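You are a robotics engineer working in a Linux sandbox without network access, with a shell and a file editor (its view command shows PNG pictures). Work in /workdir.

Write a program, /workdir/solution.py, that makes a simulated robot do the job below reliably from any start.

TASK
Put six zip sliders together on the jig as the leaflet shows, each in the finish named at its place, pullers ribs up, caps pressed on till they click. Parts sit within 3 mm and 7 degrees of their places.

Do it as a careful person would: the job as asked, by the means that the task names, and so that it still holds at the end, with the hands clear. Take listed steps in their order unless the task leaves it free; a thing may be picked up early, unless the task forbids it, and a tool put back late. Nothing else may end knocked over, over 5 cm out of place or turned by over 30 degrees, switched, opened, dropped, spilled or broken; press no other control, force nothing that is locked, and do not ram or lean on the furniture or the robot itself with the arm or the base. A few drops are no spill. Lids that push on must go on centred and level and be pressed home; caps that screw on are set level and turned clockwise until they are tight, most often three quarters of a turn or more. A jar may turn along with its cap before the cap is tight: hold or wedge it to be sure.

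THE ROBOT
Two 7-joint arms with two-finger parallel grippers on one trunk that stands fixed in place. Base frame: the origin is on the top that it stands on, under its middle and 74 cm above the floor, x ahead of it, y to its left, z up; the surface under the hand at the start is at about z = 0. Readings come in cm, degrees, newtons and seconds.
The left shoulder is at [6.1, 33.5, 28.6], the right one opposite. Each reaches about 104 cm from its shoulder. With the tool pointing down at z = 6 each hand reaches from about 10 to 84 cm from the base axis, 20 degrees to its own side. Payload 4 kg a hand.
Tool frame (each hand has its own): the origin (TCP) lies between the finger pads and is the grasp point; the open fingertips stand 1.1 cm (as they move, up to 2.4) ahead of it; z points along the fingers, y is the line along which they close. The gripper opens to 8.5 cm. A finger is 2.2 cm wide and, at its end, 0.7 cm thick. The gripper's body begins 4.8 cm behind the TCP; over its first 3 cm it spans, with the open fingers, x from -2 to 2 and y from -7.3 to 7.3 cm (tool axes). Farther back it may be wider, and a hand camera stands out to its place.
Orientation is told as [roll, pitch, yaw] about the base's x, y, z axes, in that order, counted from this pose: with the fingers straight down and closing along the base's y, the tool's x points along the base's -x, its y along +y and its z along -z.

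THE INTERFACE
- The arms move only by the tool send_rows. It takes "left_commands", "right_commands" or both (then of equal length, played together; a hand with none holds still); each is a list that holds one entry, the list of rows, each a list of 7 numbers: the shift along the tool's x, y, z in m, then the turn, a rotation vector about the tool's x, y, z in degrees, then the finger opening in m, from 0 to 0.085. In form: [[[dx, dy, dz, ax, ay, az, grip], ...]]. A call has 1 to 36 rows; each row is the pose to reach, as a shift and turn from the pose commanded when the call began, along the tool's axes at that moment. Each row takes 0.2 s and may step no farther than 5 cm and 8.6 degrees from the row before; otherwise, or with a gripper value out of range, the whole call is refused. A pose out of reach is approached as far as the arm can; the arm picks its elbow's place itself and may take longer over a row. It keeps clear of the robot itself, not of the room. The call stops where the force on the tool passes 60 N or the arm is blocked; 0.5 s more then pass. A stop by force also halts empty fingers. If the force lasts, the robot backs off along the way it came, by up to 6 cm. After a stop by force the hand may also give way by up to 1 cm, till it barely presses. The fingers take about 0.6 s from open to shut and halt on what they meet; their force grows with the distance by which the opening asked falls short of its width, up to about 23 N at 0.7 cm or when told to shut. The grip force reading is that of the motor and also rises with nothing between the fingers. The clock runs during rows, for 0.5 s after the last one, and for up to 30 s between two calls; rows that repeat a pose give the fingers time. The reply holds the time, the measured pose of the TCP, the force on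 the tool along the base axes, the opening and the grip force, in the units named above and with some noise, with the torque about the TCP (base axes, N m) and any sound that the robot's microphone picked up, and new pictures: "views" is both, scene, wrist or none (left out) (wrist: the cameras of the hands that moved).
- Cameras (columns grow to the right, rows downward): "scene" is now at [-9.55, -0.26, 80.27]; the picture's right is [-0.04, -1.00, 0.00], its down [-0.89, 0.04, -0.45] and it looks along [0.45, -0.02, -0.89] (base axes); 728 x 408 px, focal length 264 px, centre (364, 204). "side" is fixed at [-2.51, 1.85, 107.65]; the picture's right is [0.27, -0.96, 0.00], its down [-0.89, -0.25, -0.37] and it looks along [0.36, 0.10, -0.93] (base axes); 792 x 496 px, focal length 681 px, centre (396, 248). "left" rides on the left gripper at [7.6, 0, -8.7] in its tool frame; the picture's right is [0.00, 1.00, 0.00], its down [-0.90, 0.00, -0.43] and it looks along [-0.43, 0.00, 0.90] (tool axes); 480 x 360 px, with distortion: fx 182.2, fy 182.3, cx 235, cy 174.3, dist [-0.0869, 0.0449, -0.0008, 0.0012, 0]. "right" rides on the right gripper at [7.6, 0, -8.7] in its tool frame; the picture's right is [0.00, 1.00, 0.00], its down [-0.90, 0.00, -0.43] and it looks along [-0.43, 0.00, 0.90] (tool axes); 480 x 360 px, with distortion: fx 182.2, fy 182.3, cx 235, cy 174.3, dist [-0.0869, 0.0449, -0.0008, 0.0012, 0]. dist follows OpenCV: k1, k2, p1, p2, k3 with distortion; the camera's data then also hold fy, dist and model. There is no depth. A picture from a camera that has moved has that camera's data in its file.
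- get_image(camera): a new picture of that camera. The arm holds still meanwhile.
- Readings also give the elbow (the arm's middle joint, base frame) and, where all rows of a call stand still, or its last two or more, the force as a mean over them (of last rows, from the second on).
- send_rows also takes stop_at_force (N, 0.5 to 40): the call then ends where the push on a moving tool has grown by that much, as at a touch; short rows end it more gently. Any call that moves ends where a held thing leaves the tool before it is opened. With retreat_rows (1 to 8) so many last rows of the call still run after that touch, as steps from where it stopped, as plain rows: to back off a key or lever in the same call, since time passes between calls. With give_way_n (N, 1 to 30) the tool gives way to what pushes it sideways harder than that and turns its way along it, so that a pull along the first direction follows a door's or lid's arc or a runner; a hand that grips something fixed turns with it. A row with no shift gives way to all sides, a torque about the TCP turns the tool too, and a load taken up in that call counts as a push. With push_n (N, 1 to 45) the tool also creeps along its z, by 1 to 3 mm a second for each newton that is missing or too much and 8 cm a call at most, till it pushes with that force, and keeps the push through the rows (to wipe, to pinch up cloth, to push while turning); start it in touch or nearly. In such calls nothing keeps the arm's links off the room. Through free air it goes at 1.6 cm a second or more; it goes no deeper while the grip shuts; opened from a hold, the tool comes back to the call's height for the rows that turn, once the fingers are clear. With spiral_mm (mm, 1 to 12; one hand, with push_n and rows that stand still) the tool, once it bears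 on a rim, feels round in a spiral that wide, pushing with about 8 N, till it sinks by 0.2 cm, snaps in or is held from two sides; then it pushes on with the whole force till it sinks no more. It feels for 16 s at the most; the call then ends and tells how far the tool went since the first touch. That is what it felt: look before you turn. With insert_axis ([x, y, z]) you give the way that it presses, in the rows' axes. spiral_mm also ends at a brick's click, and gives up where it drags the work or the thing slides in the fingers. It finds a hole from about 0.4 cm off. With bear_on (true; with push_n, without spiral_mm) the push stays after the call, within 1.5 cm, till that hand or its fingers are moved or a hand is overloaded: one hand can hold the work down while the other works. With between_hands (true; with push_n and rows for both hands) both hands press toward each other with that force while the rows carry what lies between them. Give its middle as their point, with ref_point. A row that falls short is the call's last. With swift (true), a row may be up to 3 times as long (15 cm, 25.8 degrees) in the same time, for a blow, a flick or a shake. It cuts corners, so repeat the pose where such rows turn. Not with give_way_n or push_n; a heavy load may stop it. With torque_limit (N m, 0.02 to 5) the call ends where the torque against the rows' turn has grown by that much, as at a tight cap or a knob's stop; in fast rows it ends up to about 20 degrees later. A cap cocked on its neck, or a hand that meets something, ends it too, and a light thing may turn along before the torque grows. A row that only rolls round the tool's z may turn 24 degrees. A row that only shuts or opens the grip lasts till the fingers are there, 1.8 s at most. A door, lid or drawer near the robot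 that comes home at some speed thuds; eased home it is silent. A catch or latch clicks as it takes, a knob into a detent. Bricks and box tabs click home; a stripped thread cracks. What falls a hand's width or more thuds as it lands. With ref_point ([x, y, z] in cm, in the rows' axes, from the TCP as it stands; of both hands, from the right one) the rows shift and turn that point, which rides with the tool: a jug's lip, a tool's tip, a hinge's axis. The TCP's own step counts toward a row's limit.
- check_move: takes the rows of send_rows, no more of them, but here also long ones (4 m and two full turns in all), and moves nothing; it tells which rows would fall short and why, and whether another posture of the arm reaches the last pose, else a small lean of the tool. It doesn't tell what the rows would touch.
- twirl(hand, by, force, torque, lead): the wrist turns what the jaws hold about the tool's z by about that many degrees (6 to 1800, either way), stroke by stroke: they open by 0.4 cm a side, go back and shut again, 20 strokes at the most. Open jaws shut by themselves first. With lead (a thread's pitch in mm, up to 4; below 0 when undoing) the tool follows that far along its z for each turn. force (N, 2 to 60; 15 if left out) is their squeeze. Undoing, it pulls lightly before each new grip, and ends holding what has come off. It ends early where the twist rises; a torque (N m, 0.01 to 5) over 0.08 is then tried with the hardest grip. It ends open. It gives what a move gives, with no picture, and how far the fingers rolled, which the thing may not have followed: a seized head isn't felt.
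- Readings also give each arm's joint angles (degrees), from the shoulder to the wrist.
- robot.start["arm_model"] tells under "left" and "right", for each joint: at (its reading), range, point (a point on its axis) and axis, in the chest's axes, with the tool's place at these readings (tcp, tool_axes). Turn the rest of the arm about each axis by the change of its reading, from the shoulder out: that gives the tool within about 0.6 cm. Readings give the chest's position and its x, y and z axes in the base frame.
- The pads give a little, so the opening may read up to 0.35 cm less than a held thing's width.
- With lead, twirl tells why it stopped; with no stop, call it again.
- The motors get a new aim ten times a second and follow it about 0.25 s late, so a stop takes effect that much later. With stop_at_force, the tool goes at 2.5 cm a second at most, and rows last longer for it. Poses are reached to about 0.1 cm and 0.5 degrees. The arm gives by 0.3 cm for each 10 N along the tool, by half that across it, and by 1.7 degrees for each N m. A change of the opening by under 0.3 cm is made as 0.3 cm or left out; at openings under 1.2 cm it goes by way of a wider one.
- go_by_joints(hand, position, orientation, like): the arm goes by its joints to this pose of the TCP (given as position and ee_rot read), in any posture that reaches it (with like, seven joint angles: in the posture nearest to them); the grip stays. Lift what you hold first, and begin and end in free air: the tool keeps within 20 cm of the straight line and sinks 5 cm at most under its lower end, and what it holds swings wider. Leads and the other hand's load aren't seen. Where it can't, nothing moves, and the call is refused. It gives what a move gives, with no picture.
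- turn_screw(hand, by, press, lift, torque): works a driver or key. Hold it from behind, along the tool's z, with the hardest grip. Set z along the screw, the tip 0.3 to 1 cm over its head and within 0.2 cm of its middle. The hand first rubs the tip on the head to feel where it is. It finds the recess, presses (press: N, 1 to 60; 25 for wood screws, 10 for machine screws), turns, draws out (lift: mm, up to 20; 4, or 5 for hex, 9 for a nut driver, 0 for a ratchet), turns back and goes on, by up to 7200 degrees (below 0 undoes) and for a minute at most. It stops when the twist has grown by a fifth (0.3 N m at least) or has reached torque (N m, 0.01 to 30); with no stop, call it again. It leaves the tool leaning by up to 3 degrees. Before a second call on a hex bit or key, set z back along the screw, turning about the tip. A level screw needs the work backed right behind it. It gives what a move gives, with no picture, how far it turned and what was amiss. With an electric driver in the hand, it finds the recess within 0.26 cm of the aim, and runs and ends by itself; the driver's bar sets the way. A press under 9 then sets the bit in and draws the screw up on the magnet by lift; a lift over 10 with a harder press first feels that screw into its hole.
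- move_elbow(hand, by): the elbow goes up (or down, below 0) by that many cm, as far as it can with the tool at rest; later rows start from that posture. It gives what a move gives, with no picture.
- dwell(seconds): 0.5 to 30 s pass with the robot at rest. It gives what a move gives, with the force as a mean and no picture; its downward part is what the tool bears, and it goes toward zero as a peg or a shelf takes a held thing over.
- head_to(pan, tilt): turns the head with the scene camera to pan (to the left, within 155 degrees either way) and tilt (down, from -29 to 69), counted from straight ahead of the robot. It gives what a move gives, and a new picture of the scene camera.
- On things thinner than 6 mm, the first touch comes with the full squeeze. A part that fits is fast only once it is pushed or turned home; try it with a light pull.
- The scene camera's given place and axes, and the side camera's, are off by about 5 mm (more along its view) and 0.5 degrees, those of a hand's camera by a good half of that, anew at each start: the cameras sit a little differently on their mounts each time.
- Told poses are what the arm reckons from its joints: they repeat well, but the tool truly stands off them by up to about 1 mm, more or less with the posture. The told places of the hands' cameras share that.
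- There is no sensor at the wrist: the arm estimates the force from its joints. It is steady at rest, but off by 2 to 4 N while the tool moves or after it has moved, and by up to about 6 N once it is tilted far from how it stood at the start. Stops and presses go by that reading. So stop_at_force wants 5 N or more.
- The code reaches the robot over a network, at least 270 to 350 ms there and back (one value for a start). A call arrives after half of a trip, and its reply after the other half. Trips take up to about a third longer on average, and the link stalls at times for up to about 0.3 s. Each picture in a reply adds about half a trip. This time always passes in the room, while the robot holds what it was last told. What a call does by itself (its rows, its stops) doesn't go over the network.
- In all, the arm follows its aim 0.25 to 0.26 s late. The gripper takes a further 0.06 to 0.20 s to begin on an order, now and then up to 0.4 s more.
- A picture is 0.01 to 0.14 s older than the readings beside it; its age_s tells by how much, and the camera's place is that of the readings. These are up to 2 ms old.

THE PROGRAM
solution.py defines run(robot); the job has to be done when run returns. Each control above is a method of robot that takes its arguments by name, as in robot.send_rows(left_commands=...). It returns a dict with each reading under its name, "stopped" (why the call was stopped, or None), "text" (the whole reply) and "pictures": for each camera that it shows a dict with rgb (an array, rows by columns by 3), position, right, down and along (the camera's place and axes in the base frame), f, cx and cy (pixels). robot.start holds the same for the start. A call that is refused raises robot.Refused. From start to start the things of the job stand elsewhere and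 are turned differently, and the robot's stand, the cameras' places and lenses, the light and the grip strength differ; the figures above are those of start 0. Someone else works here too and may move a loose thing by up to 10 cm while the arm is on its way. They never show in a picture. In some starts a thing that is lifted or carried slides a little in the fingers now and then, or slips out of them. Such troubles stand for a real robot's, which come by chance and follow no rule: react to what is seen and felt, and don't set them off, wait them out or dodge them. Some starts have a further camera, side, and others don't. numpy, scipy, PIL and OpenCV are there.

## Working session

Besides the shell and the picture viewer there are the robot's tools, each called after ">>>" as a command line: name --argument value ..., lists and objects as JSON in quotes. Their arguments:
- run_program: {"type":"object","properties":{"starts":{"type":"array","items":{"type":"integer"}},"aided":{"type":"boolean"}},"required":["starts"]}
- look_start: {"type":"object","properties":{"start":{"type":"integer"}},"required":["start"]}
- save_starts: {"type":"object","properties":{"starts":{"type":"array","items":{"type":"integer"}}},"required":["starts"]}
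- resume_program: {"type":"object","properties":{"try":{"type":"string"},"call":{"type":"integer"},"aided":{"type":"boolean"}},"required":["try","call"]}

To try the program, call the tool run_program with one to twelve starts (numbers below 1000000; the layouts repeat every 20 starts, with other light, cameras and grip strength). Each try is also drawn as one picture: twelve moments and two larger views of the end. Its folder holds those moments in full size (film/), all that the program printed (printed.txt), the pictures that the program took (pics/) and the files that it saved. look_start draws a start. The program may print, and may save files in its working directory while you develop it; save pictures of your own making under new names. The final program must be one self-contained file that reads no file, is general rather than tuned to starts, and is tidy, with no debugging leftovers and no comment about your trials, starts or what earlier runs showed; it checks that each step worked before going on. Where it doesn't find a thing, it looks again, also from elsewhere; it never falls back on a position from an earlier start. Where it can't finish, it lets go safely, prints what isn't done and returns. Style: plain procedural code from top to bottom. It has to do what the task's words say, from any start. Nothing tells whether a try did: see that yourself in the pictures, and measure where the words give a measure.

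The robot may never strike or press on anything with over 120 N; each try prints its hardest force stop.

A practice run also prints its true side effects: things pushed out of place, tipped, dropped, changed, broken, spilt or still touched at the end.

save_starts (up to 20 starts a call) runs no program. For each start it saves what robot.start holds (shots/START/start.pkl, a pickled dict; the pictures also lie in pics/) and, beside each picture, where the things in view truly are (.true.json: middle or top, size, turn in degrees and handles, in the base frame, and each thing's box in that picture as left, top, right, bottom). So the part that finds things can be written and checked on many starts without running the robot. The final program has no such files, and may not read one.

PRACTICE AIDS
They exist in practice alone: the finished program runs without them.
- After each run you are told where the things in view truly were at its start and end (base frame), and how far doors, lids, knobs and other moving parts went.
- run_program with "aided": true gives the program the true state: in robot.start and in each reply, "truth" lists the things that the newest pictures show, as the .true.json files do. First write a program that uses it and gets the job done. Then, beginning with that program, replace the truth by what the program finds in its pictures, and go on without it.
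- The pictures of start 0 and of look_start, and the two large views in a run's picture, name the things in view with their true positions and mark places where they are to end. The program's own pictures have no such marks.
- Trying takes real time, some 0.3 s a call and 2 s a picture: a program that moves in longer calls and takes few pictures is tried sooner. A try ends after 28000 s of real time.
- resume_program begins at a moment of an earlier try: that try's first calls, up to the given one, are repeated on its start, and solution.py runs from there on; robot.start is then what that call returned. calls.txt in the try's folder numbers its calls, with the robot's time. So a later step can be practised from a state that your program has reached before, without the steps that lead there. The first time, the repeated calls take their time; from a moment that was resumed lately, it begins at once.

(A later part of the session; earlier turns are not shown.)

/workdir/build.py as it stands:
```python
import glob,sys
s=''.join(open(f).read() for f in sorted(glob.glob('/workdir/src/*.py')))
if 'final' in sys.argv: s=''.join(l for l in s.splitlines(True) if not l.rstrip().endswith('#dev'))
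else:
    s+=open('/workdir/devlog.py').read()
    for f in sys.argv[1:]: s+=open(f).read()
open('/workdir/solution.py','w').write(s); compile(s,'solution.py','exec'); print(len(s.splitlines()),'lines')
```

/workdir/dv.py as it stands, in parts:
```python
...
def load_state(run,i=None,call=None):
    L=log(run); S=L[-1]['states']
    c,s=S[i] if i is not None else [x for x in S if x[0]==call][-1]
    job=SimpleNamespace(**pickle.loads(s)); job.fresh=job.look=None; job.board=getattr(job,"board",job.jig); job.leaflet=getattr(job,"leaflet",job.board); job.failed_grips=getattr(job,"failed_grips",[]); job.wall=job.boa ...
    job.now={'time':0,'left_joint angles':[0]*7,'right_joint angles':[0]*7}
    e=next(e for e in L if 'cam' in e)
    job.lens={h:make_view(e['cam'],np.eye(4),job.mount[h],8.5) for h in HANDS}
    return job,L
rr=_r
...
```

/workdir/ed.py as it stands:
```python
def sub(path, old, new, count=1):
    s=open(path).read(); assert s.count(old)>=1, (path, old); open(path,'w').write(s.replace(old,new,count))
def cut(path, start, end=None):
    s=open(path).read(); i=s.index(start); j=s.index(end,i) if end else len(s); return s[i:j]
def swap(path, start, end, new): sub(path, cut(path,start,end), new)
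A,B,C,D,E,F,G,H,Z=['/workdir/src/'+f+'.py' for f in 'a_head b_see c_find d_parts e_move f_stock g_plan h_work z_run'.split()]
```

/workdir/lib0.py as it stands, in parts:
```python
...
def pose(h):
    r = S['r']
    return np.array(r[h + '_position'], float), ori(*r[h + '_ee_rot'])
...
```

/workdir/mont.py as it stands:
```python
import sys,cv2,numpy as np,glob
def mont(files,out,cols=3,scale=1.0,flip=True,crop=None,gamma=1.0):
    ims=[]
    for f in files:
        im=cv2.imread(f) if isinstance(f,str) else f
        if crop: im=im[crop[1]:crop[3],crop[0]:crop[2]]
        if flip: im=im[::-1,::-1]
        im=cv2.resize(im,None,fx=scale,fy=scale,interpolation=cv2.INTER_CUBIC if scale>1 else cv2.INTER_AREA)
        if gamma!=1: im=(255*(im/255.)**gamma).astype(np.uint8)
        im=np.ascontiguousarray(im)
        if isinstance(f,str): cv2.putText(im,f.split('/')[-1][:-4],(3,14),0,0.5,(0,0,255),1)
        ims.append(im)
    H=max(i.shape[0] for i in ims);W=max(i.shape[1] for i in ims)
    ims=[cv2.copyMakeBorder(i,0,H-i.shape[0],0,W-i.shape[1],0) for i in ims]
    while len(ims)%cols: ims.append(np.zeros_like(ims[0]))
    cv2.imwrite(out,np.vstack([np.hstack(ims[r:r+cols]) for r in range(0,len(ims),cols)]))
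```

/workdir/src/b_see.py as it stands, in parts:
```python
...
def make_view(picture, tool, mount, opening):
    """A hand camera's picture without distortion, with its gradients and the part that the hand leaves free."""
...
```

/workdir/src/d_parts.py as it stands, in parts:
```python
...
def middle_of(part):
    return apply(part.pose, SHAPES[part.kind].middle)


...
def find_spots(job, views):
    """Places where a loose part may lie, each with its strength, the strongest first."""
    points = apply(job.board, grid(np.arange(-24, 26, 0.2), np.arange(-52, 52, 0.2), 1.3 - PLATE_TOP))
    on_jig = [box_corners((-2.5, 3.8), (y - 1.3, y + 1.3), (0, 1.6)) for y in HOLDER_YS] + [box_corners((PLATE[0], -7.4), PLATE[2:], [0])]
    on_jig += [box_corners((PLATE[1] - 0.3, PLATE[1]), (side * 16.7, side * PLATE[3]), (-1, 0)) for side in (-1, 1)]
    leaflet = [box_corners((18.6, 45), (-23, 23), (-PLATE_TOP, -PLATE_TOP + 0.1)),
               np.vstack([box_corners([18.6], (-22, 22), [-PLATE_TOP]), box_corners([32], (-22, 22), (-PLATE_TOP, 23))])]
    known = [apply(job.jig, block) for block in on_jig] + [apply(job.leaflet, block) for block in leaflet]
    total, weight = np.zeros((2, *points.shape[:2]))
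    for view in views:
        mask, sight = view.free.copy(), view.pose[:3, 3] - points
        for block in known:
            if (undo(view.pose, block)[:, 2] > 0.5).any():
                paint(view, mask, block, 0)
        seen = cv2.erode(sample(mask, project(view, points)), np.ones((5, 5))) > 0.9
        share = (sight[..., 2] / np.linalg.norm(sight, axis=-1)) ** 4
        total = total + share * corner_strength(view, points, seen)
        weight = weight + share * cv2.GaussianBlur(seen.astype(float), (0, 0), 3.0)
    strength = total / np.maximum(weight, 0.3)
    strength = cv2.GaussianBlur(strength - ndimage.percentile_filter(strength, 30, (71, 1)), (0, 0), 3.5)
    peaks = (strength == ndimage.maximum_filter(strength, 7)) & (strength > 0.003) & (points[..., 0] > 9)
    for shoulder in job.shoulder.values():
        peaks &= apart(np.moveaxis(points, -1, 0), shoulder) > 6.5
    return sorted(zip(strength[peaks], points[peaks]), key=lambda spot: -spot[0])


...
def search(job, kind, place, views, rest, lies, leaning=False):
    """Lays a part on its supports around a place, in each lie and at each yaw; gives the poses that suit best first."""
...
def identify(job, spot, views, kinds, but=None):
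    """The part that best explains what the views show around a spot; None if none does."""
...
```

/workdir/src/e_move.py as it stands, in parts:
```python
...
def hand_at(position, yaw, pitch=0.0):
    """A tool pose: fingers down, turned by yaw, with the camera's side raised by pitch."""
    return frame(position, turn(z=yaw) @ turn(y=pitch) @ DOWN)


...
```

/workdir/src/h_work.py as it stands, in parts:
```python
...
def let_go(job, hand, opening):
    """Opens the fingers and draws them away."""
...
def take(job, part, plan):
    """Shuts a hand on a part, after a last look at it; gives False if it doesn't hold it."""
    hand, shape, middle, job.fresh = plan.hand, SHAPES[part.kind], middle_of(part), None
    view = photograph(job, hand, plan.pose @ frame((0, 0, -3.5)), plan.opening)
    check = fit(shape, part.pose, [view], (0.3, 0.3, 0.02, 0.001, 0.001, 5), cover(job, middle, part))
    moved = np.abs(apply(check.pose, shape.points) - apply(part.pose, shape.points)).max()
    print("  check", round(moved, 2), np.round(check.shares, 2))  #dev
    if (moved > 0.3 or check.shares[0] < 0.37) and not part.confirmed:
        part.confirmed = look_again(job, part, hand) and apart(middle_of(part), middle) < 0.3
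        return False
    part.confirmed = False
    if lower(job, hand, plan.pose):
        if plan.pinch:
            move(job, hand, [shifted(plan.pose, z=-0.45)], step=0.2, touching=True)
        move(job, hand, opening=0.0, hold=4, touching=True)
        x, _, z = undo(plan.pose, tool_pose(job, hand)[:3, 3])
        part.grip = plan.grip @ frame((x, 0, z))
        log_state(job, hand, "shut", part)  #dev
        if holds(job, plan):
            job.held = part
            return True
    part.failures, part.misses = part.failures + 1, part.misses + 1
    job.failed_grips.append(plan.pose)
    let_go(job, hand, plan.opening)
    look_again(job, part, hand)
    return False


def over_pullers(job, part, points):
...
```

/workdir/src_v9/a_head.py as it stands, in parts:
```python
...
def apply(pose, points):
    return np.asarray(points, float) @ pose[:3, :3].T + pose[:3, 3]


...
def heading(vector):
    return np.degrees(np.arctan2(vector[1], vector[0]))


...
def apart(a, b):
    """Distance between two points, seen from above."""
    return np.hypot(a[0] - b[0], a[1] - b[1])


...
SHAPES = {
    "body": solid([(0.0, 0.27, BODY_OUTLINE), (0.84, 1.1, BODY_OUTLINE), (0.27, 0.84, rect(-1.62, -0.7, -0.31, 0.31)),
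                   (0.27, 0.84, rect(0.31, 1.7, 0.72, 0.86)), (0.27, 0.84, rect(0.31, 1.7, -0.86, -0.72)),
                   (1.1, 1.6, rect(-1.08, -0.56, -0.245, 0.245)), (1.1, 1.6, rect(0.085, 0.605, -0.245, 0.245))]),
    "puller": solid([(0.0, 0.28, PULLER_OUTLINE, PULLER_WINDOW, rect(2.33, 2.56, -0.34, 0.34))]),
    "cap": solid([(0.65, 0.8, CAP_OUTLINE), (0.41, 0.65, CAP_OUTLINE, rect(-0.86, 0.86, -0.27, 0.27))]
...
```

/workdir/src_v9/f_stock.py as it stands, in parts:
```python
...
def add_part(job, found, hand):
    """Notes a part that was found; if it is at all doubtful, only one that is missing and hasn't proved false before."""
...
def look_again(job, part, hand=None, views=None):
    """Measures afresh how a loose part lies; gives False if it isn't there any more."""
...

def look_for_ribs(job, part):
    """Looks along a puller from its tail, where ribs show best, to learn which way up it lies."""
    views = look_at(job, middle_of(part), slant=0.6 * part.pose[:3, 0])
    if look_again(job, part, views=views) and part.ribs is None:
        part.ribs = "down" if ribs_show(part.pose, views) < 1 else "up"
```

```bash
cd /workdir && python - <<'E'
from ed import *
sub(D,"""    known = [apply(job.jig, block) for block in on_jig] + [apply(job.leaflet, block) for block in leaflet]
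""","""    known = [apply(job.jig, block) for block in on_jig] + [apply(job.leaflet, block) for block in leaflet]
    known += [apply(part.pose, SHAPES[part.kind].points) for part in job.parts if part.kind != "puller" and not part.seated]
""")
sub(F,"def look_for_ribs(job, part):",'''def look_beside(job, plan):
    """Looks in the latest views for an unknown part where the fingers of a failed grip were to go."""
    for side in (-1, 1):
        spot = apply(plan.pose, (0, side * (plan.width / 2 + 1.3), 2.0))
        found = identify(job, spot, job.look.views, ["body", "cap"])
        log_found(job, "beside", spot, found)  #dev
        if found and found.trust >= 1:
            add_part(job, found, job.look.hand)


def look_for_ribs(job, part):''')
sub(H,"""    let_go(job, hand, plan.opening)
    look_again(job, part, hand)
    return False
""","""    let_go(job, hand, plan.opening)
    if look_again(job, part, hand):
        look_beside(job, plan)
    return False
""")
E
cat > t75.py <<'E'
from dv import *
import re
def print(*a,**k): builtins.print(*a,**k)
def log_seat(*a): pass
runs=sorted(glob.glob('runs/042_start*')); runs=runs[int(sys.argv[1])::2]
for run in runs:
    lines=open(run+'/dev.txt').read().splitlines()
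    cases=[]
    for i,l in enumerate(lines):
        if l.startswith('PLAN'): plan=l
        m=re.match(r'  again p(\d+) \[([-\d.]+), ([-\d.]+)\] (\w+) (\w+)',l)
        if m and 'plan' in dir(): cases.append((plan,m))
    rng=np.random.default_rng(0); pick=[cases[k] for k in sorted(rng.choice(len(cases),3,replace=False))]
    if '254' in run: pick=[c for c in cases if c[1][1] in('335','342','360')]
    for plan,m in pick:
        call=int(re.search(r' c(\d+) ',plan)[1]); job,L=load_state(run,call=call); P=[e for e in L if 'cam' in e]
        k=int(m[1]); views=[make_view(e['cam'],e['tool'],job.mount[e['hand']],e['width']) for e in P[k-2:k+1]]
        c=np.array(eval(re.search(r'\[[^\]]*\]',plan)[0]))
        part=min(job.parts,key=lambda p:apart(middle_of(p),c))
        f=identify(job,np.array([float(m[2]),float(m[3]),2]),views,[part.kind],part)
        if not f: continue
        part.pose=f.pose; job.look=SimpleNamespace(views=views,hand='left'); n=len(job.parts)
        t=time.time()
        def log_found(job,tag,spot,f): print('   ',f and (f.finish,f.kind,rr(middle_of(f),1),rr(f.trust)),end='')
        look_beside(job,SimpleNamespace(pose=hand_at(middle_of(part)+(0,0,2),heading(part.pose[:,0])),width=0.88 if part.kind=='cap' else 1.72))
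        print('  |',run[-3:],k,part.kind,'added',len(job.parts)-n,round(time.time()-t,1),flush=True)
E
(python t75.py 0 > v/o0.txt 2>&1 &  python t75.py 1 > v/o1.txt 2>&1; wait); cat v/o0.txt v/o1.txt
```

```text
  beside p-1 [27.1, -27.7] None
  beside p-1 [27.2, -23.4] None
  | 253 116 body added 0 5.9
  beside p-1 [27.3, -10.6] None
  beside p-1 [27.3, -7.2] None
  | 253 154 cap added 0 7.1
  beside p-1 [27.3, -19.0] None
  beside p-1 [27.3, -15.5] None
  | 253 172 cap added 0 7.1
  beside p-1 [27.1, -17.0] None
  beside p-1 [27.2, -12.7] None
  | 255 108 body added 0 5.7
  beside p-1 [27.2, -22.6] None
  beside p-1 [27.2, -18.3] None
  | 255 116 body added 0 6.1
  beside p-1 [27.3, -4.7] None
  beside p-1 [27.1, -8.2] None
  | 255 167 cap added 0 7.7
  beside p-1 [27.4, -22.6] None
  beside p-1 [27.4, -18.2] None
  | 257 133 body added 0 6.1
  seat p-1 puller [-0.15, -0.14, -0.0] [-1.3, -0.2, -0.0] s7.6 [0.58, 0.56, 0.47] 
  beside p-1 [33.6, -11.5] None
  beside p-1 [33.6, -7.2] None
  | 257 155 puller added 0 10.3
  beside p-1 [27.3, -8.2] None
  beside p-1 [27.4, -4.7] None
  | 257 172 cap added 0 7.2
  beside p-1 [27.2, -17.2] None
  beside p-1 [27.2, -12.9] None
  | 259 132 body added 0 5.4
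  beside p-1 [27.0, -22.8] None
  beside p-1 [27.1, -18.5] None
  | 259 140 body added 0 5.5
  beside p-1 [26.9, -16.7] None
  beside p-1 [27.0, -13.2] None
  | 259 187 cap added 0 7.0
  beside p-1 [22.2, -6.4] None
  beside p-1 [22.2, -2.1] None
  | 261 97 body added 0 5.2
  beside p-1 [22.2, -12.0] None
  beside p-1 [22.2, -7.7] None
  | 261 105 body added 0 5.2
  beside p-1 [24.0, -1.1] None
  beside p-1 [21.1, -2.8] None
  | 261 226 cap added 0 7.5
  beside p-1 [18.6, 36.6] None
  beside p-1 [22.1, 34.1] None
  | 263 134 body added 0 6.6
  beside p-1 [25.2, -6.0] None
  seat p-1 body [-0.82, -0.08, 0.0] [0.0, -0.0, -2.7] s-3.0 [0.18, 0.04, 0.07] 
  beside p-1 [29.0, -3.9] None
  | 263 138 body added 0 6.6
  beside p-1 [28.2, -9.0] None
  beside p-1 [26.3, -11.9] None
  | 263 278 cap added 0 7.2
  beside p-1 [38.3, -24.5] silver cap [37.36, -24.7, 1.3] y177 t0 flat s3.2 tr1.8 [0.48, 0.83, 0.54] [0.1, 0.2] 
  beside p-1 [37.6, -21.1] None
  | 254 335 cap added 1 2.9
  beside p-1 [38.4, -24.6] silver cap [37.53, -24.89, 1.3] y-179 t0 flat s3.3 tr1.8 [0.54, 0.51, 0.71] [0.1, 0.3] 
  beside p-1 [37.8, -21.1] None
  | 254 342 cap added 1 2.9
  beside p-1 [38.5, -25.0] silver cap [37.38, -24.46, 1.3] y15 t180 LEAN s3.3 tr1.5 [0.53, 0.36, 0.54] [0.1, -0.1] 
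  beside p-1 [37.7, -21.6] None
  | 254 360 cap added 1 4.1
  beside p-1 [27.3, -7.0] None
  beside p-1 [27.3, -2.7] None
  | 256 139 body added 0 5.5
  beside p-1 [27.2, -12.6] None
  beside p-1 [27.1, -8.3] None
  | 256 147 body added 0 5.8
  beside p-1 [28.4, -9.6] None
  beside p-1 [26.7, -6.6] None
  | 256 198 cap added 0 8.0
  beside p-1 [22.1, 4.1] None
  beside p-1 [22.1, 8.5] None
  | 258 102 body added 0 5.7
  beside p-1 [22.1, -1.4] None
  beside p-1 [22.1, 2.9] None
  | 258 110 body added 0 5.8
  beside p-1 [22.1, -12.6] None
  beside p-1 [22.2, -8.3] None
  | 258 136 body added 0 6.2
  beside p-1 [27.3, -1.4] None
  beside p-1 [27.3, 2.9] None
  | 260 110 body added 0 5.7
  beside p-1 [27.2, -7.0] None
  beside p-1 [27.2, -2.6] None
  | 260 118 body added 0 5.5
  beside p-1 [28.1, -6.1] None
  beside p-1 [26.3, -9.1] None
  | 260 160 cap added 0 7.4
  beside p-1 [27.1, -17.0] None
  beside p-1 [27.1, -12.7] None
  | 262 124 body added 0 5.5
  beside p-1 [27.2, -22.5] None
  beside p-1 [27.2, -18.2] None
  | 262 132 body added 0 5.6
  beside p-1 [27.2, -15.8] None
  beside p-1 [27.2, -19.3] None
  | 262 183 cap added 0 6.7
  beside p-1 [27.2, -16.9] None
  beside p-1 [27.2, -12.6] None
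  | 264 108 body added 0 5.2
  beside p-1 [27.3, -22.6] None
  beside p-1 [27.3, -18.3] None
  | 264 116 body added 0 5.8
  beside p-1 [27.2, -13.1] None
  beside p-1 [27.3, -16.5] None
  | 264 160 cap added 0 7.3
```

```bash
cd /workdir && python build.py final && wc solution.py && grep -n "log_\|#dev\|open(\|truth" solution.py | head; awk 'length>140' solution.py | wc -l; python -m pyflakes solution.py 2>&1 | head; python -c "import ast;ast.parse(open('solution.py').read())"
```

```text
1893 lines
 1893 12667 99068 solution.py
0
python3.13: No module named pyflakes
```

```bash
cd /workdir && sed -n 1,420p solution.py
```

```text
"""Puts six zip sliders together on the jig, in the order that the leaflet shows.

Lengths are in cm and angles in degrees. A pose is a 4 x 4 matrix in the base frame.
The jig's frame lies on its plate, at the holders' stops, with x along the holders.
The board's frame is where the jig's was at first; the plate can slide on the board.
A part's frame lies on its underside, with x the way it points on the jig.
"""
import math
from contextlib import suppress
from itertools import permutations, product
from types import SimpleNamespace

import cv2
import numpy as np
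from scipy import ndimage
from scipy.spatial.transform import Rotation

HANDS = ("left", "right")
DOWN = np.diag([-1.0, 1.0, -1.0])
CAMERA_AT = np.array([7.6, 0.0, -8.7])
CAMERA_AXES = np.array([[0.0, 1.0, 0.0], [-0.9031, 0.0, -0.4294], [-0.4294, 0.0, 0.9031]]).T

BOARD_TOP, RAIL_TOP, PLATE_TOP = 0.9, 1.8, 1.9
BOARD = (-11.75, 17.2, -32.95, 32.95)
PLATE = (-8.95, 4.35, -17.05, 17.05)
RAILS = [(x - 0.28, x + 0.28, -14.9, 14.9) for x in (10.45, 13.85)]
HOLDER_YS = 5.6 * (2.5 - np.arange(6))
KINDS = ("body", "puller", "cap")
SEAT = {"body": (-1.75, 0.0, 0.0), "puller": (0.875, 0.0, 1.1), "cap": (-1.99, 0.0, 1.1)}
LABEL_X, LANE_X, RACK_X, WALL_Y = -8.05, -5.6, 11.9, -66.5
CELL = 0.05
TIME_ALLOWED = 3600


# ---------------------------------------------------------------- geometry

def frame(position=(0, 0, 0), axes=np.eye(3)):
    pose = np.eye(4)
    pose[:3, :3], pose[:3, 3] = axes, position
    return pose


def turn(x=0.0, y=0.0, z=0.0):
    return Rotation.from_rotvec([x, y, z], degrees=True).as_matrix()


def apply(pose, points):
    return np.asarray(points, float) @ pose[:3, :3].T + pose[:3, 3]


def undo(pose, points):
    return (np.asarray(points, float) - pose[:3, 3]) @ pose[:3, :3]


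def apply_all(poses, points):
    return poses[:, None, :3, 3] + points @ poses[:, :3, :3].transpose(0, 2, 1)


def shifted(pose, x=0.0, y=0.0, z=0.0):
    return frame((x, y, z)) @ pose


def unit(vectors):
    return vectors / np.maximum(np.linalg.norm(vectors, axis=-1, keepdims=True), 1e-9)


def wrap(angle):
    return (angle + 180.0) % 360.0 - 180.0


def heading(vector):
    return np.degrees(np.arctan2(vector[1], vector[0]))


def angle_between(a, b):
    return np.degrees(np.arccos(np.clip(np.dot(unit(np.asarray(a)), unit(np.asarray(b))), -1, 1)))


def apart(a, b):
    """Distance between two points, seen from above."""
    return np.hypot(a[0] - b[0], a[1] - b[1])


def box_corners(xs, ys, zs):
    return np.array(list(product(xs, ys, zs)), float)


# ---------------------------------------------------------------- shapes

def rect(x0, x1, y0, y1):
    return np.array([(x0, y0), (x1, y0), (x1, y1), (x0, y1)], float)


def mirrored(half):
    half = np.array(half, float)
    return np.vstack([half * (1, -1), half[::-1]])


def along_line(a, b, spacing):
    count = max(1, round(np.linalg.norm(b - a) / spacing))
    return a + (np.arange(count)[:, None] + 0.5) / count * (b - a)


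def inside(shape, points):
    cells = ((points - shape.low) / CELL).astype(int)
    return shape.filled.take(np.ravel_multi_index(tuple(np.moveaxis(cells, -1, 0)), shape.filled.shape, mode="clip"))


def solid(slabs, spacing=0.2):
    """A shape made of slabs (bottom, top, outline, holes...): its voxels and points along its edges."""
    blocks = [np.array([(x, y, z) for x, y in outline for z in (z0, z1)]) for z0, z1, outline, *_ in slabs]
    corners = np.vstack(blocks)
    low, high = corners.min(0), corners.max(0)
    shape = SimpleNamespace(low=low - 4 * CELL, middle=(low + high) / 2, size=high - low, blocks=blocks)
    shape.filled = np.zeros(np.ceil(shape.size / CELL + 8).astype(int), bool)
    edges = []
    for z0, z1, *rings in slabs:
        layer = np.zeros(4 * np.array(shape.filled.shape[:2]), np.uint8)
        cv2.fillPoly(layer, [np.round((ring - shape.low[:2])[:, ::-1] / CELL * 4).astype(np.int32) for ring in rings], 1)
        first, last = np.round((np.array([z0, z1]) - shape.low[2]) / CELL).astype(int)
        shape.filled[layer[2::4, 2::4] > 0, first:last] = True
        for ring in rings:
            for before, a, b in zip(np.roll(ring, 1, 0), ring, np.roll(ring, -1, 0)):
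                edges += [(np.append(a, z), np.append(b, z)) for z in (z0, z1)]
                if angle_between(a - before, b - a) > 60:
                    edges.append((np.append(a, z0), np.append(a, z1)))
    points, tangents = [], []
    for a, b in edges:
        line, tangent = along_line(a, b, spacing), unit(b - a)
        across = np.array([1.0, 0, 0]) if tangent[2] else np.cross(tangent, (0, 0, 1))
        around = [0.06 * (i * across + j * np.cross(tangent, across)) for i, j in product((-1, 1), repeat=2)]
        real = inside(shape, line[:, None] + around).sum(1) % 2 == 1
        points += list(line[real])
        tangents += [(b - a) / len(line)] * real.sum()
    shape.points, shape.tangents = np.array(points), np.array(tangents)
    return shape


def holder_slabs(y):
    return [(0.33, 0.77, rect(-2.25, 0.0, y - 0.6, y + 0.6)), (0.0, 0.77, rect(0.0, 2.2, y - 0.74, y + 0.74)),
            (0.0, 1.1, rect(2.2, 3.6, y - 1.2, y + 1.2)),
            (1.1, 1.55, rect(2.2, 3.6, y - 1.2, y - 1.0)), (1.1, 1.55, rect(2.2, 3.6, y + 1.0, y + 1.2))]


BODY_OUTLINE = mirrored([(-1.7, 0.68), (-1.3, 1.04), (-0.9, 1.17), (-0.5, 1.12), (-0.1, 1.0), (0.3, 0.87), (1.7, 0.86)])
PULLER_OUTLINE = mirrored([(-3.0, 0.85), (2.4, 0.85), (2.75, 0.77), (3.0, 0.46)])
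PULLER_WINDOW = rect(-2.73, -1.6, -0.595, 0.595)
CAP_OUTLINE = rect(-1.0, 1.0, -0.41, 0.41)
SHAPES = {
    "body": solid([(0.0, 0.27, BODY_OUTLINE), (0.84, 1.1, BODY_OUTLINE), (0.27, 0.84, rect(-1.62, -0.7, -0.31, 0.31)),
                   (0.27, 0.84, rect(0.31, 1.7, 0.72, 0.86)), (0.27, 0.84, rect(0.31, 1.7, -0.86, -0.72)),
                   (1.1, 1.6, rect(-1.08, -0.56, -0.245, 0.245)), (1.1, 1.6, rect(0.085, 0.605, -0.245, 0.245))]),
    "puller": solid([(0.0, 0.28, PULLER_OUTLINE, PULLER_WINDOW, rect(2.33, 2.56, -0.34, 0.34))]),
    "cap": solid([(0.65, 0.8, CAP_OUTLINE), (0.41, 0.65, CAP_OUTLINE, rect(-0.86, 0.86, -0.27, 0.27))]
                 + [(0.0, 0.41, rect(*xs, *ys)) for xs in ((-1.0, -0.31), (0.31, 1.0)) for ys in ((-0.41, -0.27), (0.27, 0.41))]
                 + [(0.0, 0.41, rect(*xs, -0.3, 0.3)) for xs in ((-1.0, -0.86), (0.86, 1.0))], 0.15),
}
HOLDERS = solid([slab for y in (-5.6, 0, 5.6) for slab in holder_slabs(y)], 0.25)
JIG = solid([(-1.0, 0.0, rect(*PLATE))] + [slab for y in HOLDER_YS for slab in holder_slabs(y)], 0.35)


def tip_depth(opening):
    """How far the fingertips stand ahead of the TCP."""
    return np.sqrt(5.7 ** 2 - (opening / 2 - 0.63) ** 2) - 3.285


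def wire(paths, spacing):
    """A shape that is only lines, and hides nothing."""
    lines = [along_line(a, b, spacing) for path in map(np.array, paths) for a, b in zip(path, path[1:])]
    return SimpleNamespace(points=np.vstack(lines), tangents=np.vstack([np.gradient(line, axis=0) for line in lines]),
                           middle=np.zeros(3), low=np.zeros(3), filled=np.zeros((1, 1, 1), bool))


OPEN_PADS = wire([np.array(path) * (1, side, 1) for side in (1, -1) for path in (
    [(-1.09, 4.26, -1.4), (-1.09, 4.26, 1.08), (0.85, 4.26, 1.08), (0.85, 5.07, 1.08), (0.85, 5.07, 0.4)],
    [(0.85, 4.56, 1.08), (0.85, 4.56, -2.41), (0.85, 5.07, -2.41)])], 0.15)
LEAFLET = wire([[(23.3, -21, 5.7), (19.2, -21, -1.2), (19.2, 21, -1.2), (23.3, 21, 5.7)]], 0.4)


# ---------------------------------------------------------------- pictures

CONTRASTS = np.array([[40, 40, 40], [185, -185, 0], [120, 120, -240]], np.float32)
BLOOM = 0.012  # blur draws an edge toward its dark side, by this many pixels for each unit of contrast


def project(view, points):
    local = undo(view.pose, points)
    return local[..., :2] / np.maximum(local[..., 2:], 0.5) * view.focal + view.centre


def paint(view, mask, points, value):
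    """Fills the outline that these points have in the picture."""
    hull = cv2.convexHull(np.round(8 * project(view, points)).astype(np.int32))
    cv2.fillConvexPoly(mask, hull, value, shift=3)


def sample(image, pixels):
    pixels = pixels.astype(np.float32)
    values = cv2.remap(image, pixels.reshape(-1, pixels.shape[-2], 2), None, cv2.INTER_LINEAR)
    return values.reshape(pixels.shape[:-1] + image.shape[2:])


def gradients(image):
    return [cv2.Scharr(image, -1, dx, 1 - dx) / 32 for dx in (1, 0)]


def make_view(picture, tool, mount, opening):
    """A hand camera's picture without distortion, with its gradients and the part that the hand leaves free."""
    view = SimpleNamespace(pose=tool @ mount, focal=picture["f"], centre=np.array([picture["cx"], picture["cy"]]))
    lens = np.array([[picture["f"], 0, picture["cx"]], [0, picture["fy"], picture["cy"]], [0, 0, 1]])
    straight = lens.copy()
    straight[1, 1] = picture["f"]
    size = picture["rgb"].shape[1::-1]
    source = cv2.initUndistortRectifyMap(lens, np.array(picture["dist"]), None, straight, size, cv2.CV_32FC2)[0]
    view.rgb = cv2.remap(picture["rgb"], source, None, cv2.INTER_CUBIC, borderMode=cv2.BORDER_REPLICATE)
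    view.grey = cv2.GaussianBlur(view.rgb.mean(2, dtype=np.float32), (0, 0), 0.7)
    view.du, view.dv = gradients(cv2.GaussianBlur(np.log(view.rgb + np.float32(20)) @ CONTRASTS.T, (0, 0), 0.7))
    view.grain = 1.0 + 1.8 * np.median(np.linalg.norm(view.du, axis=2))
    view.free = ((source > 3) & (source < np.array(size) - 4)).all(2).astype(np.float32)
    tip, half = tip_depth(opening), opening / 2
    blocks = [box_corners((-3.9, 3.9), (-7.5, 7.5), (-9.5, -7.0)), box_corners((-2.1, 2.1), (-7.5, 7.5), (-7.0, -4.6))]
    for side in (-1, 1):
        blocks += [box_corners((-1.2, 1.2), (side * (half - 0.1), side * (half + 0.9)), (tip - 3.9, tip + 0.1)),
                   box_corners((-1.0, 1.0), (side * (half + 0.7), side * (half + 1.7)), (tip - 3.9, tip - 0.6)),
                   np.vstack([box_corners((-1.6, 1.6), (side * half, side * (half + 3.4)), [tip - 3.2]),
                              box_corners((-2.1, 2.1), (side * 0.4, side * 7.6), [-5.5])])]
    for block in blocks:
        paint(view, view.free, apply(tool, block), 0)
    return view


# ---------------------------------------------------------------- fitting shapes to pictures

def in_sight(shape, pose, view, hides, anywhere=False):
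    """The edge points of a shape that a view shows, with what each one counts for."""
    points, eye = apply(pose, shape.points), view.pose[:3, 3]
    pixels = project(view, points)
    free = np.flatnonzero((sample(view.free, pixels) > 0.9) | anywhere)
    toward = unit(eye - points[free])[:, None] * np.geomspace(0.12, 4.0, 22)[:, None]
    local = toward @ pose[:3, :3]
    clear = ~inside(shape, shape.points[free, None] + local).any(1)
    clear[clear] = ~hides(points[free[clear], None] + toward[clear])
    seen = free[clear]
    outline = ~inside(shape, shape.points[seen, None] - local[clear, 1:]).any(1)
    strokes = project(view, points[seen] + shape.tangents[seen] @ pose[:3, :3].T) - pixels[seen]
    lengths, ways = np.linalg.norm(strokes, axis=1), unit(strokes)
    normals = ways[:, ::-1] * (1, -1)
    along, across, parallel = (a.astype(np.float32) @ b.T.astype(np.float32)
                               for a, b in ((ways, pixels[seen]), (normals, pixels[seen]), (ways, ways)))
    along = 1 - np.abs(along - along.diagonal()[:, None]) / np.maximum(lengths, 0.1).astype(np.float32)
    across = 1 - np.square((across - across.diagonal()[:, None]) / 2.1)
    crowd = (np.maximum(along, 0) * np.maximum(across, 0) * np.square(np.square(parallel))).sum(1)
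    return SimpleNamespace(seen=seen, weights=lengths / np.maximum(crowd, 1), outline=outline, normals=normals)


def nearest_edges(view, pixels, normals, reach):
    """For each point, the offset along its normal of the picture's best edge, and how good that edge is (0 to 1)."""
    offsets = np.arange(-2.4 * reach - 0.6, 2.4 * reach + 0.9, 0.6)
    spots = pixels[:, None] + offsets[:, None] * normals[:, None]
    aside = normals[:, None, ::-1] * (2, -2)
    du, dv = (sum(sample(image, spots + k * aside) for k in (-1, 0, 1)) / 3 for image in (view.du, view.dv))
    nu, nv = normals[:, 0, None, None], normals[:, 1, None, None]
    rise = du * nu + dv * nv
    across, along = np.linalg.norm(rise, axis=2), np.linalg.norm(du * nv - dv * nu, axis=2)
    left, mid, right = across[:, :-2], across[:, 1:-1], across[:, 2:]
    where = offsets[1:-1] + 0.3 * np.clip((right - left) / np.maximum(2 * mid - left - right, 1e-6), -1, 1)
    where = where + np.clip(BLOOM * rise[:, 1:-1, 0], -1, 1)
    strength = np.maximum(mid - 1.3 * along[:, 1:-1], 0) * (mid >= left) * (mid >= right)
    merit = strength / (strength + view.grain) * np.exp(-0.5 * (where / reach) ** 2)
    best = np.arange(len(merit)), merit.argmax(1)
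    return where[best], merit[best]


def motion(arms):
    """How points move with a shift (cm) and a turn (degrees) about the place that their arms start from."""
    spins = np.radians(np.cross(np.eye(3), arms[:, None])).transpose(0, 2, 1)
    return np.concatenate([np.broadcast_to(np.eye(3), spins.shape), spins], axis=2)


def fit(shape, pose, views, slack, hides, reaches=(3.0, 2.0, 1.4, 1.0, 0.8), floor=None):
    """Moves a shape till its edges lie on those of the pictures.

    slack: how far it may go along and about the base's axes. floor: heights that it has to rest on.
    Gives its pose, a score to compare with other fits, and for each view the share of its outline that was found.
    """
    stiffness, moved = np.diag(1 / np.square(slack)), np.zeros(6)
    for reach in reaches:
        sights = [(view, in_sight(shape, pose, view, hides)) for view in views]
        for _ in range(2):
            middle = apply(pose, shape.middle)
            matrix, pull = stiffness.copy(), -stiffness @ moved
            for view, sight in sights:
                if len(sight.seen):
                    points = apply(pose, shape.points[sight.seen])
                    pixels = project(view, points)
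                    offsets, merit = nearest_edges(view, pixels, sight.normals, reach)
                    slope = np.column_stack([sight.normals, -((pixels - view.centre) * sight.normals).sum(1) / view.focal])
                    slope = slope @ view.pose[:3, :3].T * view.focal / undo(view.pose, points)[:, 2:]
                    rows = np.einsum("ni,nij->nj", slope, motion(points - middle))
                    weighted = rows.T * sight.weights * merit ** 2 * 0.5 / reach
                    matrix, pull = matrix + weighted @ rows, pull + weighted @ offsets
            if floor:
                points = apply(pose, shape.points)
                gaps = points[:, 2] - floor(points)
                row = motion(points[[gaps.argmin()]] - middle)[0, 2]
                matrix, pull = matrix + 60 * np.outer(row, row), pull - 60 * row * np.clip(gaps.min(), -0.3, 0.3)
            step = np.linalg.solve(matrix, pull)
            pose = frame(middle + step[:3], turn(*step[3:])) @ frame(-middle) @ pose
            moved += step
    score, shares = 0.0, []
    for view in views:
        sight = in_sight(shape, pose, view, hides)
        if not sight.outline.any():
            shares.append(0.0)
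            continue
        merit = nearest_edges(view, project(view, apply(pose, shape.points[sight.seen])), sight.normals, 0.9)[1]
        scale = np.linalg.norm(apply(pose, shape.middle) - view.pose[:3, 3]) / view.focal
        score += scale * sight.weights @ (merit - np.where(sight.outline, 0.3, 0.2))
        shares.append(np.average(merit[sight.outline], weights=sight.weights[sight.outline] + 1e-6))
    return SimpleNamespace(pose=pose, score=score, shares=shares)


def nothing(rays):
    return np.zeros(len(rays), bool)


# ---------------------------------------------------------------- the camera, the jig and its labels

def find_mount(pictures):
    """Where a camera truly sits on its hand, from the open pads in its pictures."""
    views = [make_view(picture, np.eye(4), frame(CAMERA_AT, CAMERA_AXES), 8.5) for picture in pictures]
    for view in views:
        view.free[:] = 1
    fits = [fit(OPEN_PADS, frame(start), views, (0.5, 0.5, 0.5, 0.01, 0.01, 0.01), nothing, (3, 2, 1.2, 0.8))
            for start in product((-0.5, -0.17, 0.17, 0.5), (-0.4, 0, 0.4), (-0.4, 0, 0.4))]
    return frame(CAMERA_AT - max(fits, key=lambda found: found.score).pose[:3, 3], CAMERA_AXES)


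def grid(xs, ys, z):
    return np.stack(np.broadcast_arrays(xs[:, None], ys, z), axis=-1)


def overhead(views, images, masks, points):
    """The weighted mean of what the views show at these points, and the weight behind it."""
    total, weight = 0.0, 0.0
    for view, image, mask in zip(views, images, masks):
        pixels = project(view, points)
        sight = view.pose[:3, 3] - points
        share = (sample(mask, pixels) > 0.9) * (sight[..., 2] / np.linalg.norm(sight, axis=-1)) ** 3
        total, weight = total + share * sample(image, pixels), weight + share
    return (total / np.maximum(weight, 1e-6)).astype(np.float32), weight


def fit_jig(pose, views):
    return fit(JIG, pose, views, (1, 1, 0.001, 0.001, 0.001, 2), nothing)


def find_jig(views):
    """The jig's pose, from its blue plate and its holders; None if it isn't seen."""
    points = grid(np.arange(8, 64, 0.2), np.arange(-55, 55, 0.2), PLATE_TOP)
    blues = [np.log((view.rgb[..., 2] + np.float32(8)) / (view.rgb[..., 0] + np.float32(8))) for view in views]
    blue = overhead(views, blues, [view.free for view in views], points)[0]
    plate = cv2.morphologyEx((blue > np.percentile(blue, (50, 97)).mean()).astype(np.uint8), cv2.MORPH_OPEN, np.ones((5, 5)))
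    outlines = cv2.findContours(plate, cv2.RETR_EXTERNAL, cv2.CHAIN_APPROX_SIMPLE)[0]
    if not outlines:
        return None
    corners = cv2.boxPoints(cv2.minAreaRect(max(outlines, key=cv2.contourArea)))[:, ::-1] * 0.2 + points[0, 0, :2]
    short = min(corners[1] - corners[0], corners[2] - corners[1], key=np.linalg.norm)
    pose = frame((*corners.mean(0), PLATE_TOP), turn(z=heading(short * np.sign(short[0])))) @ frame((-np.mean(PLATE[:2]), 0, 0))
    views = [view for view in views if apart(view.pose[:3, 3], pose[:3, 3]) < 32]
    found = max((fit_jig(shifted(pose, x, y), views) for x in (-0.5, 0, 0.5) for y in (-1, 0, 1)), key=lambda found: found.score)
    return found.pose if max(found.shares, default=0) > 0.5 else None


def find_leaflet(jig, views):
    """The leaflet's pose: it stands behind the board, but not always in the middle."""
    fits = [fit(LEAFLET, jig @ frame((0, y, 0)), views, (0.5, 0.5, 0.001, 0.001, 0.001, 0.1), nothing, (3, 1.5))
            for y in np.arange(-14, 14, 0.5)]
    return max(fits, key=lambda found: found.score).pose


def strokes(patch):
    return cv2.GaussianBlur(patch, (0, 0), 1.5) - cv2.GaussianBlur(patch, (0, 0), 3.5)


def read_label(jig, views, y):
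    """The finish named in front of the holder at y, and by how much that word suits better than the next."""
    points = apply(jig, grid(LABEL_X + np.arange(0.95, -0.85, -0.04), y + np.arange(2.8, -2.8, -0.04), 0.0))
    seen = strokes(np.log(overhead(views, [view.grey for view in views], [view.free for view in views], points)[0] + 10))
    likeness = {}
    for word in ("gold", "silver", "black"):
        canvas = cv2.putText(np.zeros((90, 330), np.uint8), word.upper(), (10, 70), cv2.FONT_HERSHEY_SIMPLEX, 2.4, 255, 9)
        left, top, length, height = cv2.boundingRect(canvas)
        sizes = [cv2.resize(np.float32(canvas[top:top + height, left:left + length]), (96, tall), interpolation=cv2.INTER_AREA)
                 for tall in (19, 22, 25)]
        likeness[word] = max(cv2.matchTemplate(seen, strokes(cv2.GaussianBlur(np.pad(letters, 4), (0, 0), 1.5)), cv2.TM_CCOEFF_NORMED).max()
                             for letters in sizes)
    *_, second, best = sorted(likeness, key=likeness.get)
    return best, likeness[best] - likeness[second]


# ---------------------------------------------------------------- finding the loose parts

PAD = 100
SEARCH_RADIUS = {"body": 2.1, "puller": 3.2, "cap": 1.6}
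SURE_SCORE = {"body": 3.6, "puller": 4.2, "cap": 1.8}
STEADY_LIES = {"body": [turn(x=by) @ turn(z=nose) for by, nose in ((0, 0), (90, -6.8), (-90, 6.8), (151, 0), (180, 0), (209, 0))],
               "puller": [np.eye(3), turn(x=90)], "cap": [turn(x=by) for by in (0, 90, -90, 180)]}
COMPASS = np.array([turn(z=way)[:2, 0] for way in range(0, 360, 45)])
LEANS = [turn(*(by * way)) for by in (17, 33) for way in COMPASS]
LEANING_LIES = {"body": LEANS, "cap": LEANS + [turn(x=by) for by in (-120, -60, 60, 120)],
                "puller": [turn(y=pitch) @ turn(x=roll) for pitch in range(-27, 28, 9) for roll in (-36, -16, 0, 16, 36)]
                + [turn(x=by) for by in (-60, 60)]}


def cells_of(job, points):
    """The cells of the height maps, a millimetre each, under these points."""
    cells = ((undo(job.board, points)[..., :2] + (30, 70)) * 10).astype(int)
    return np.clip(cells[..., 0], 0, 699), np.clip(cells[..., 1], 0, 1399)
```

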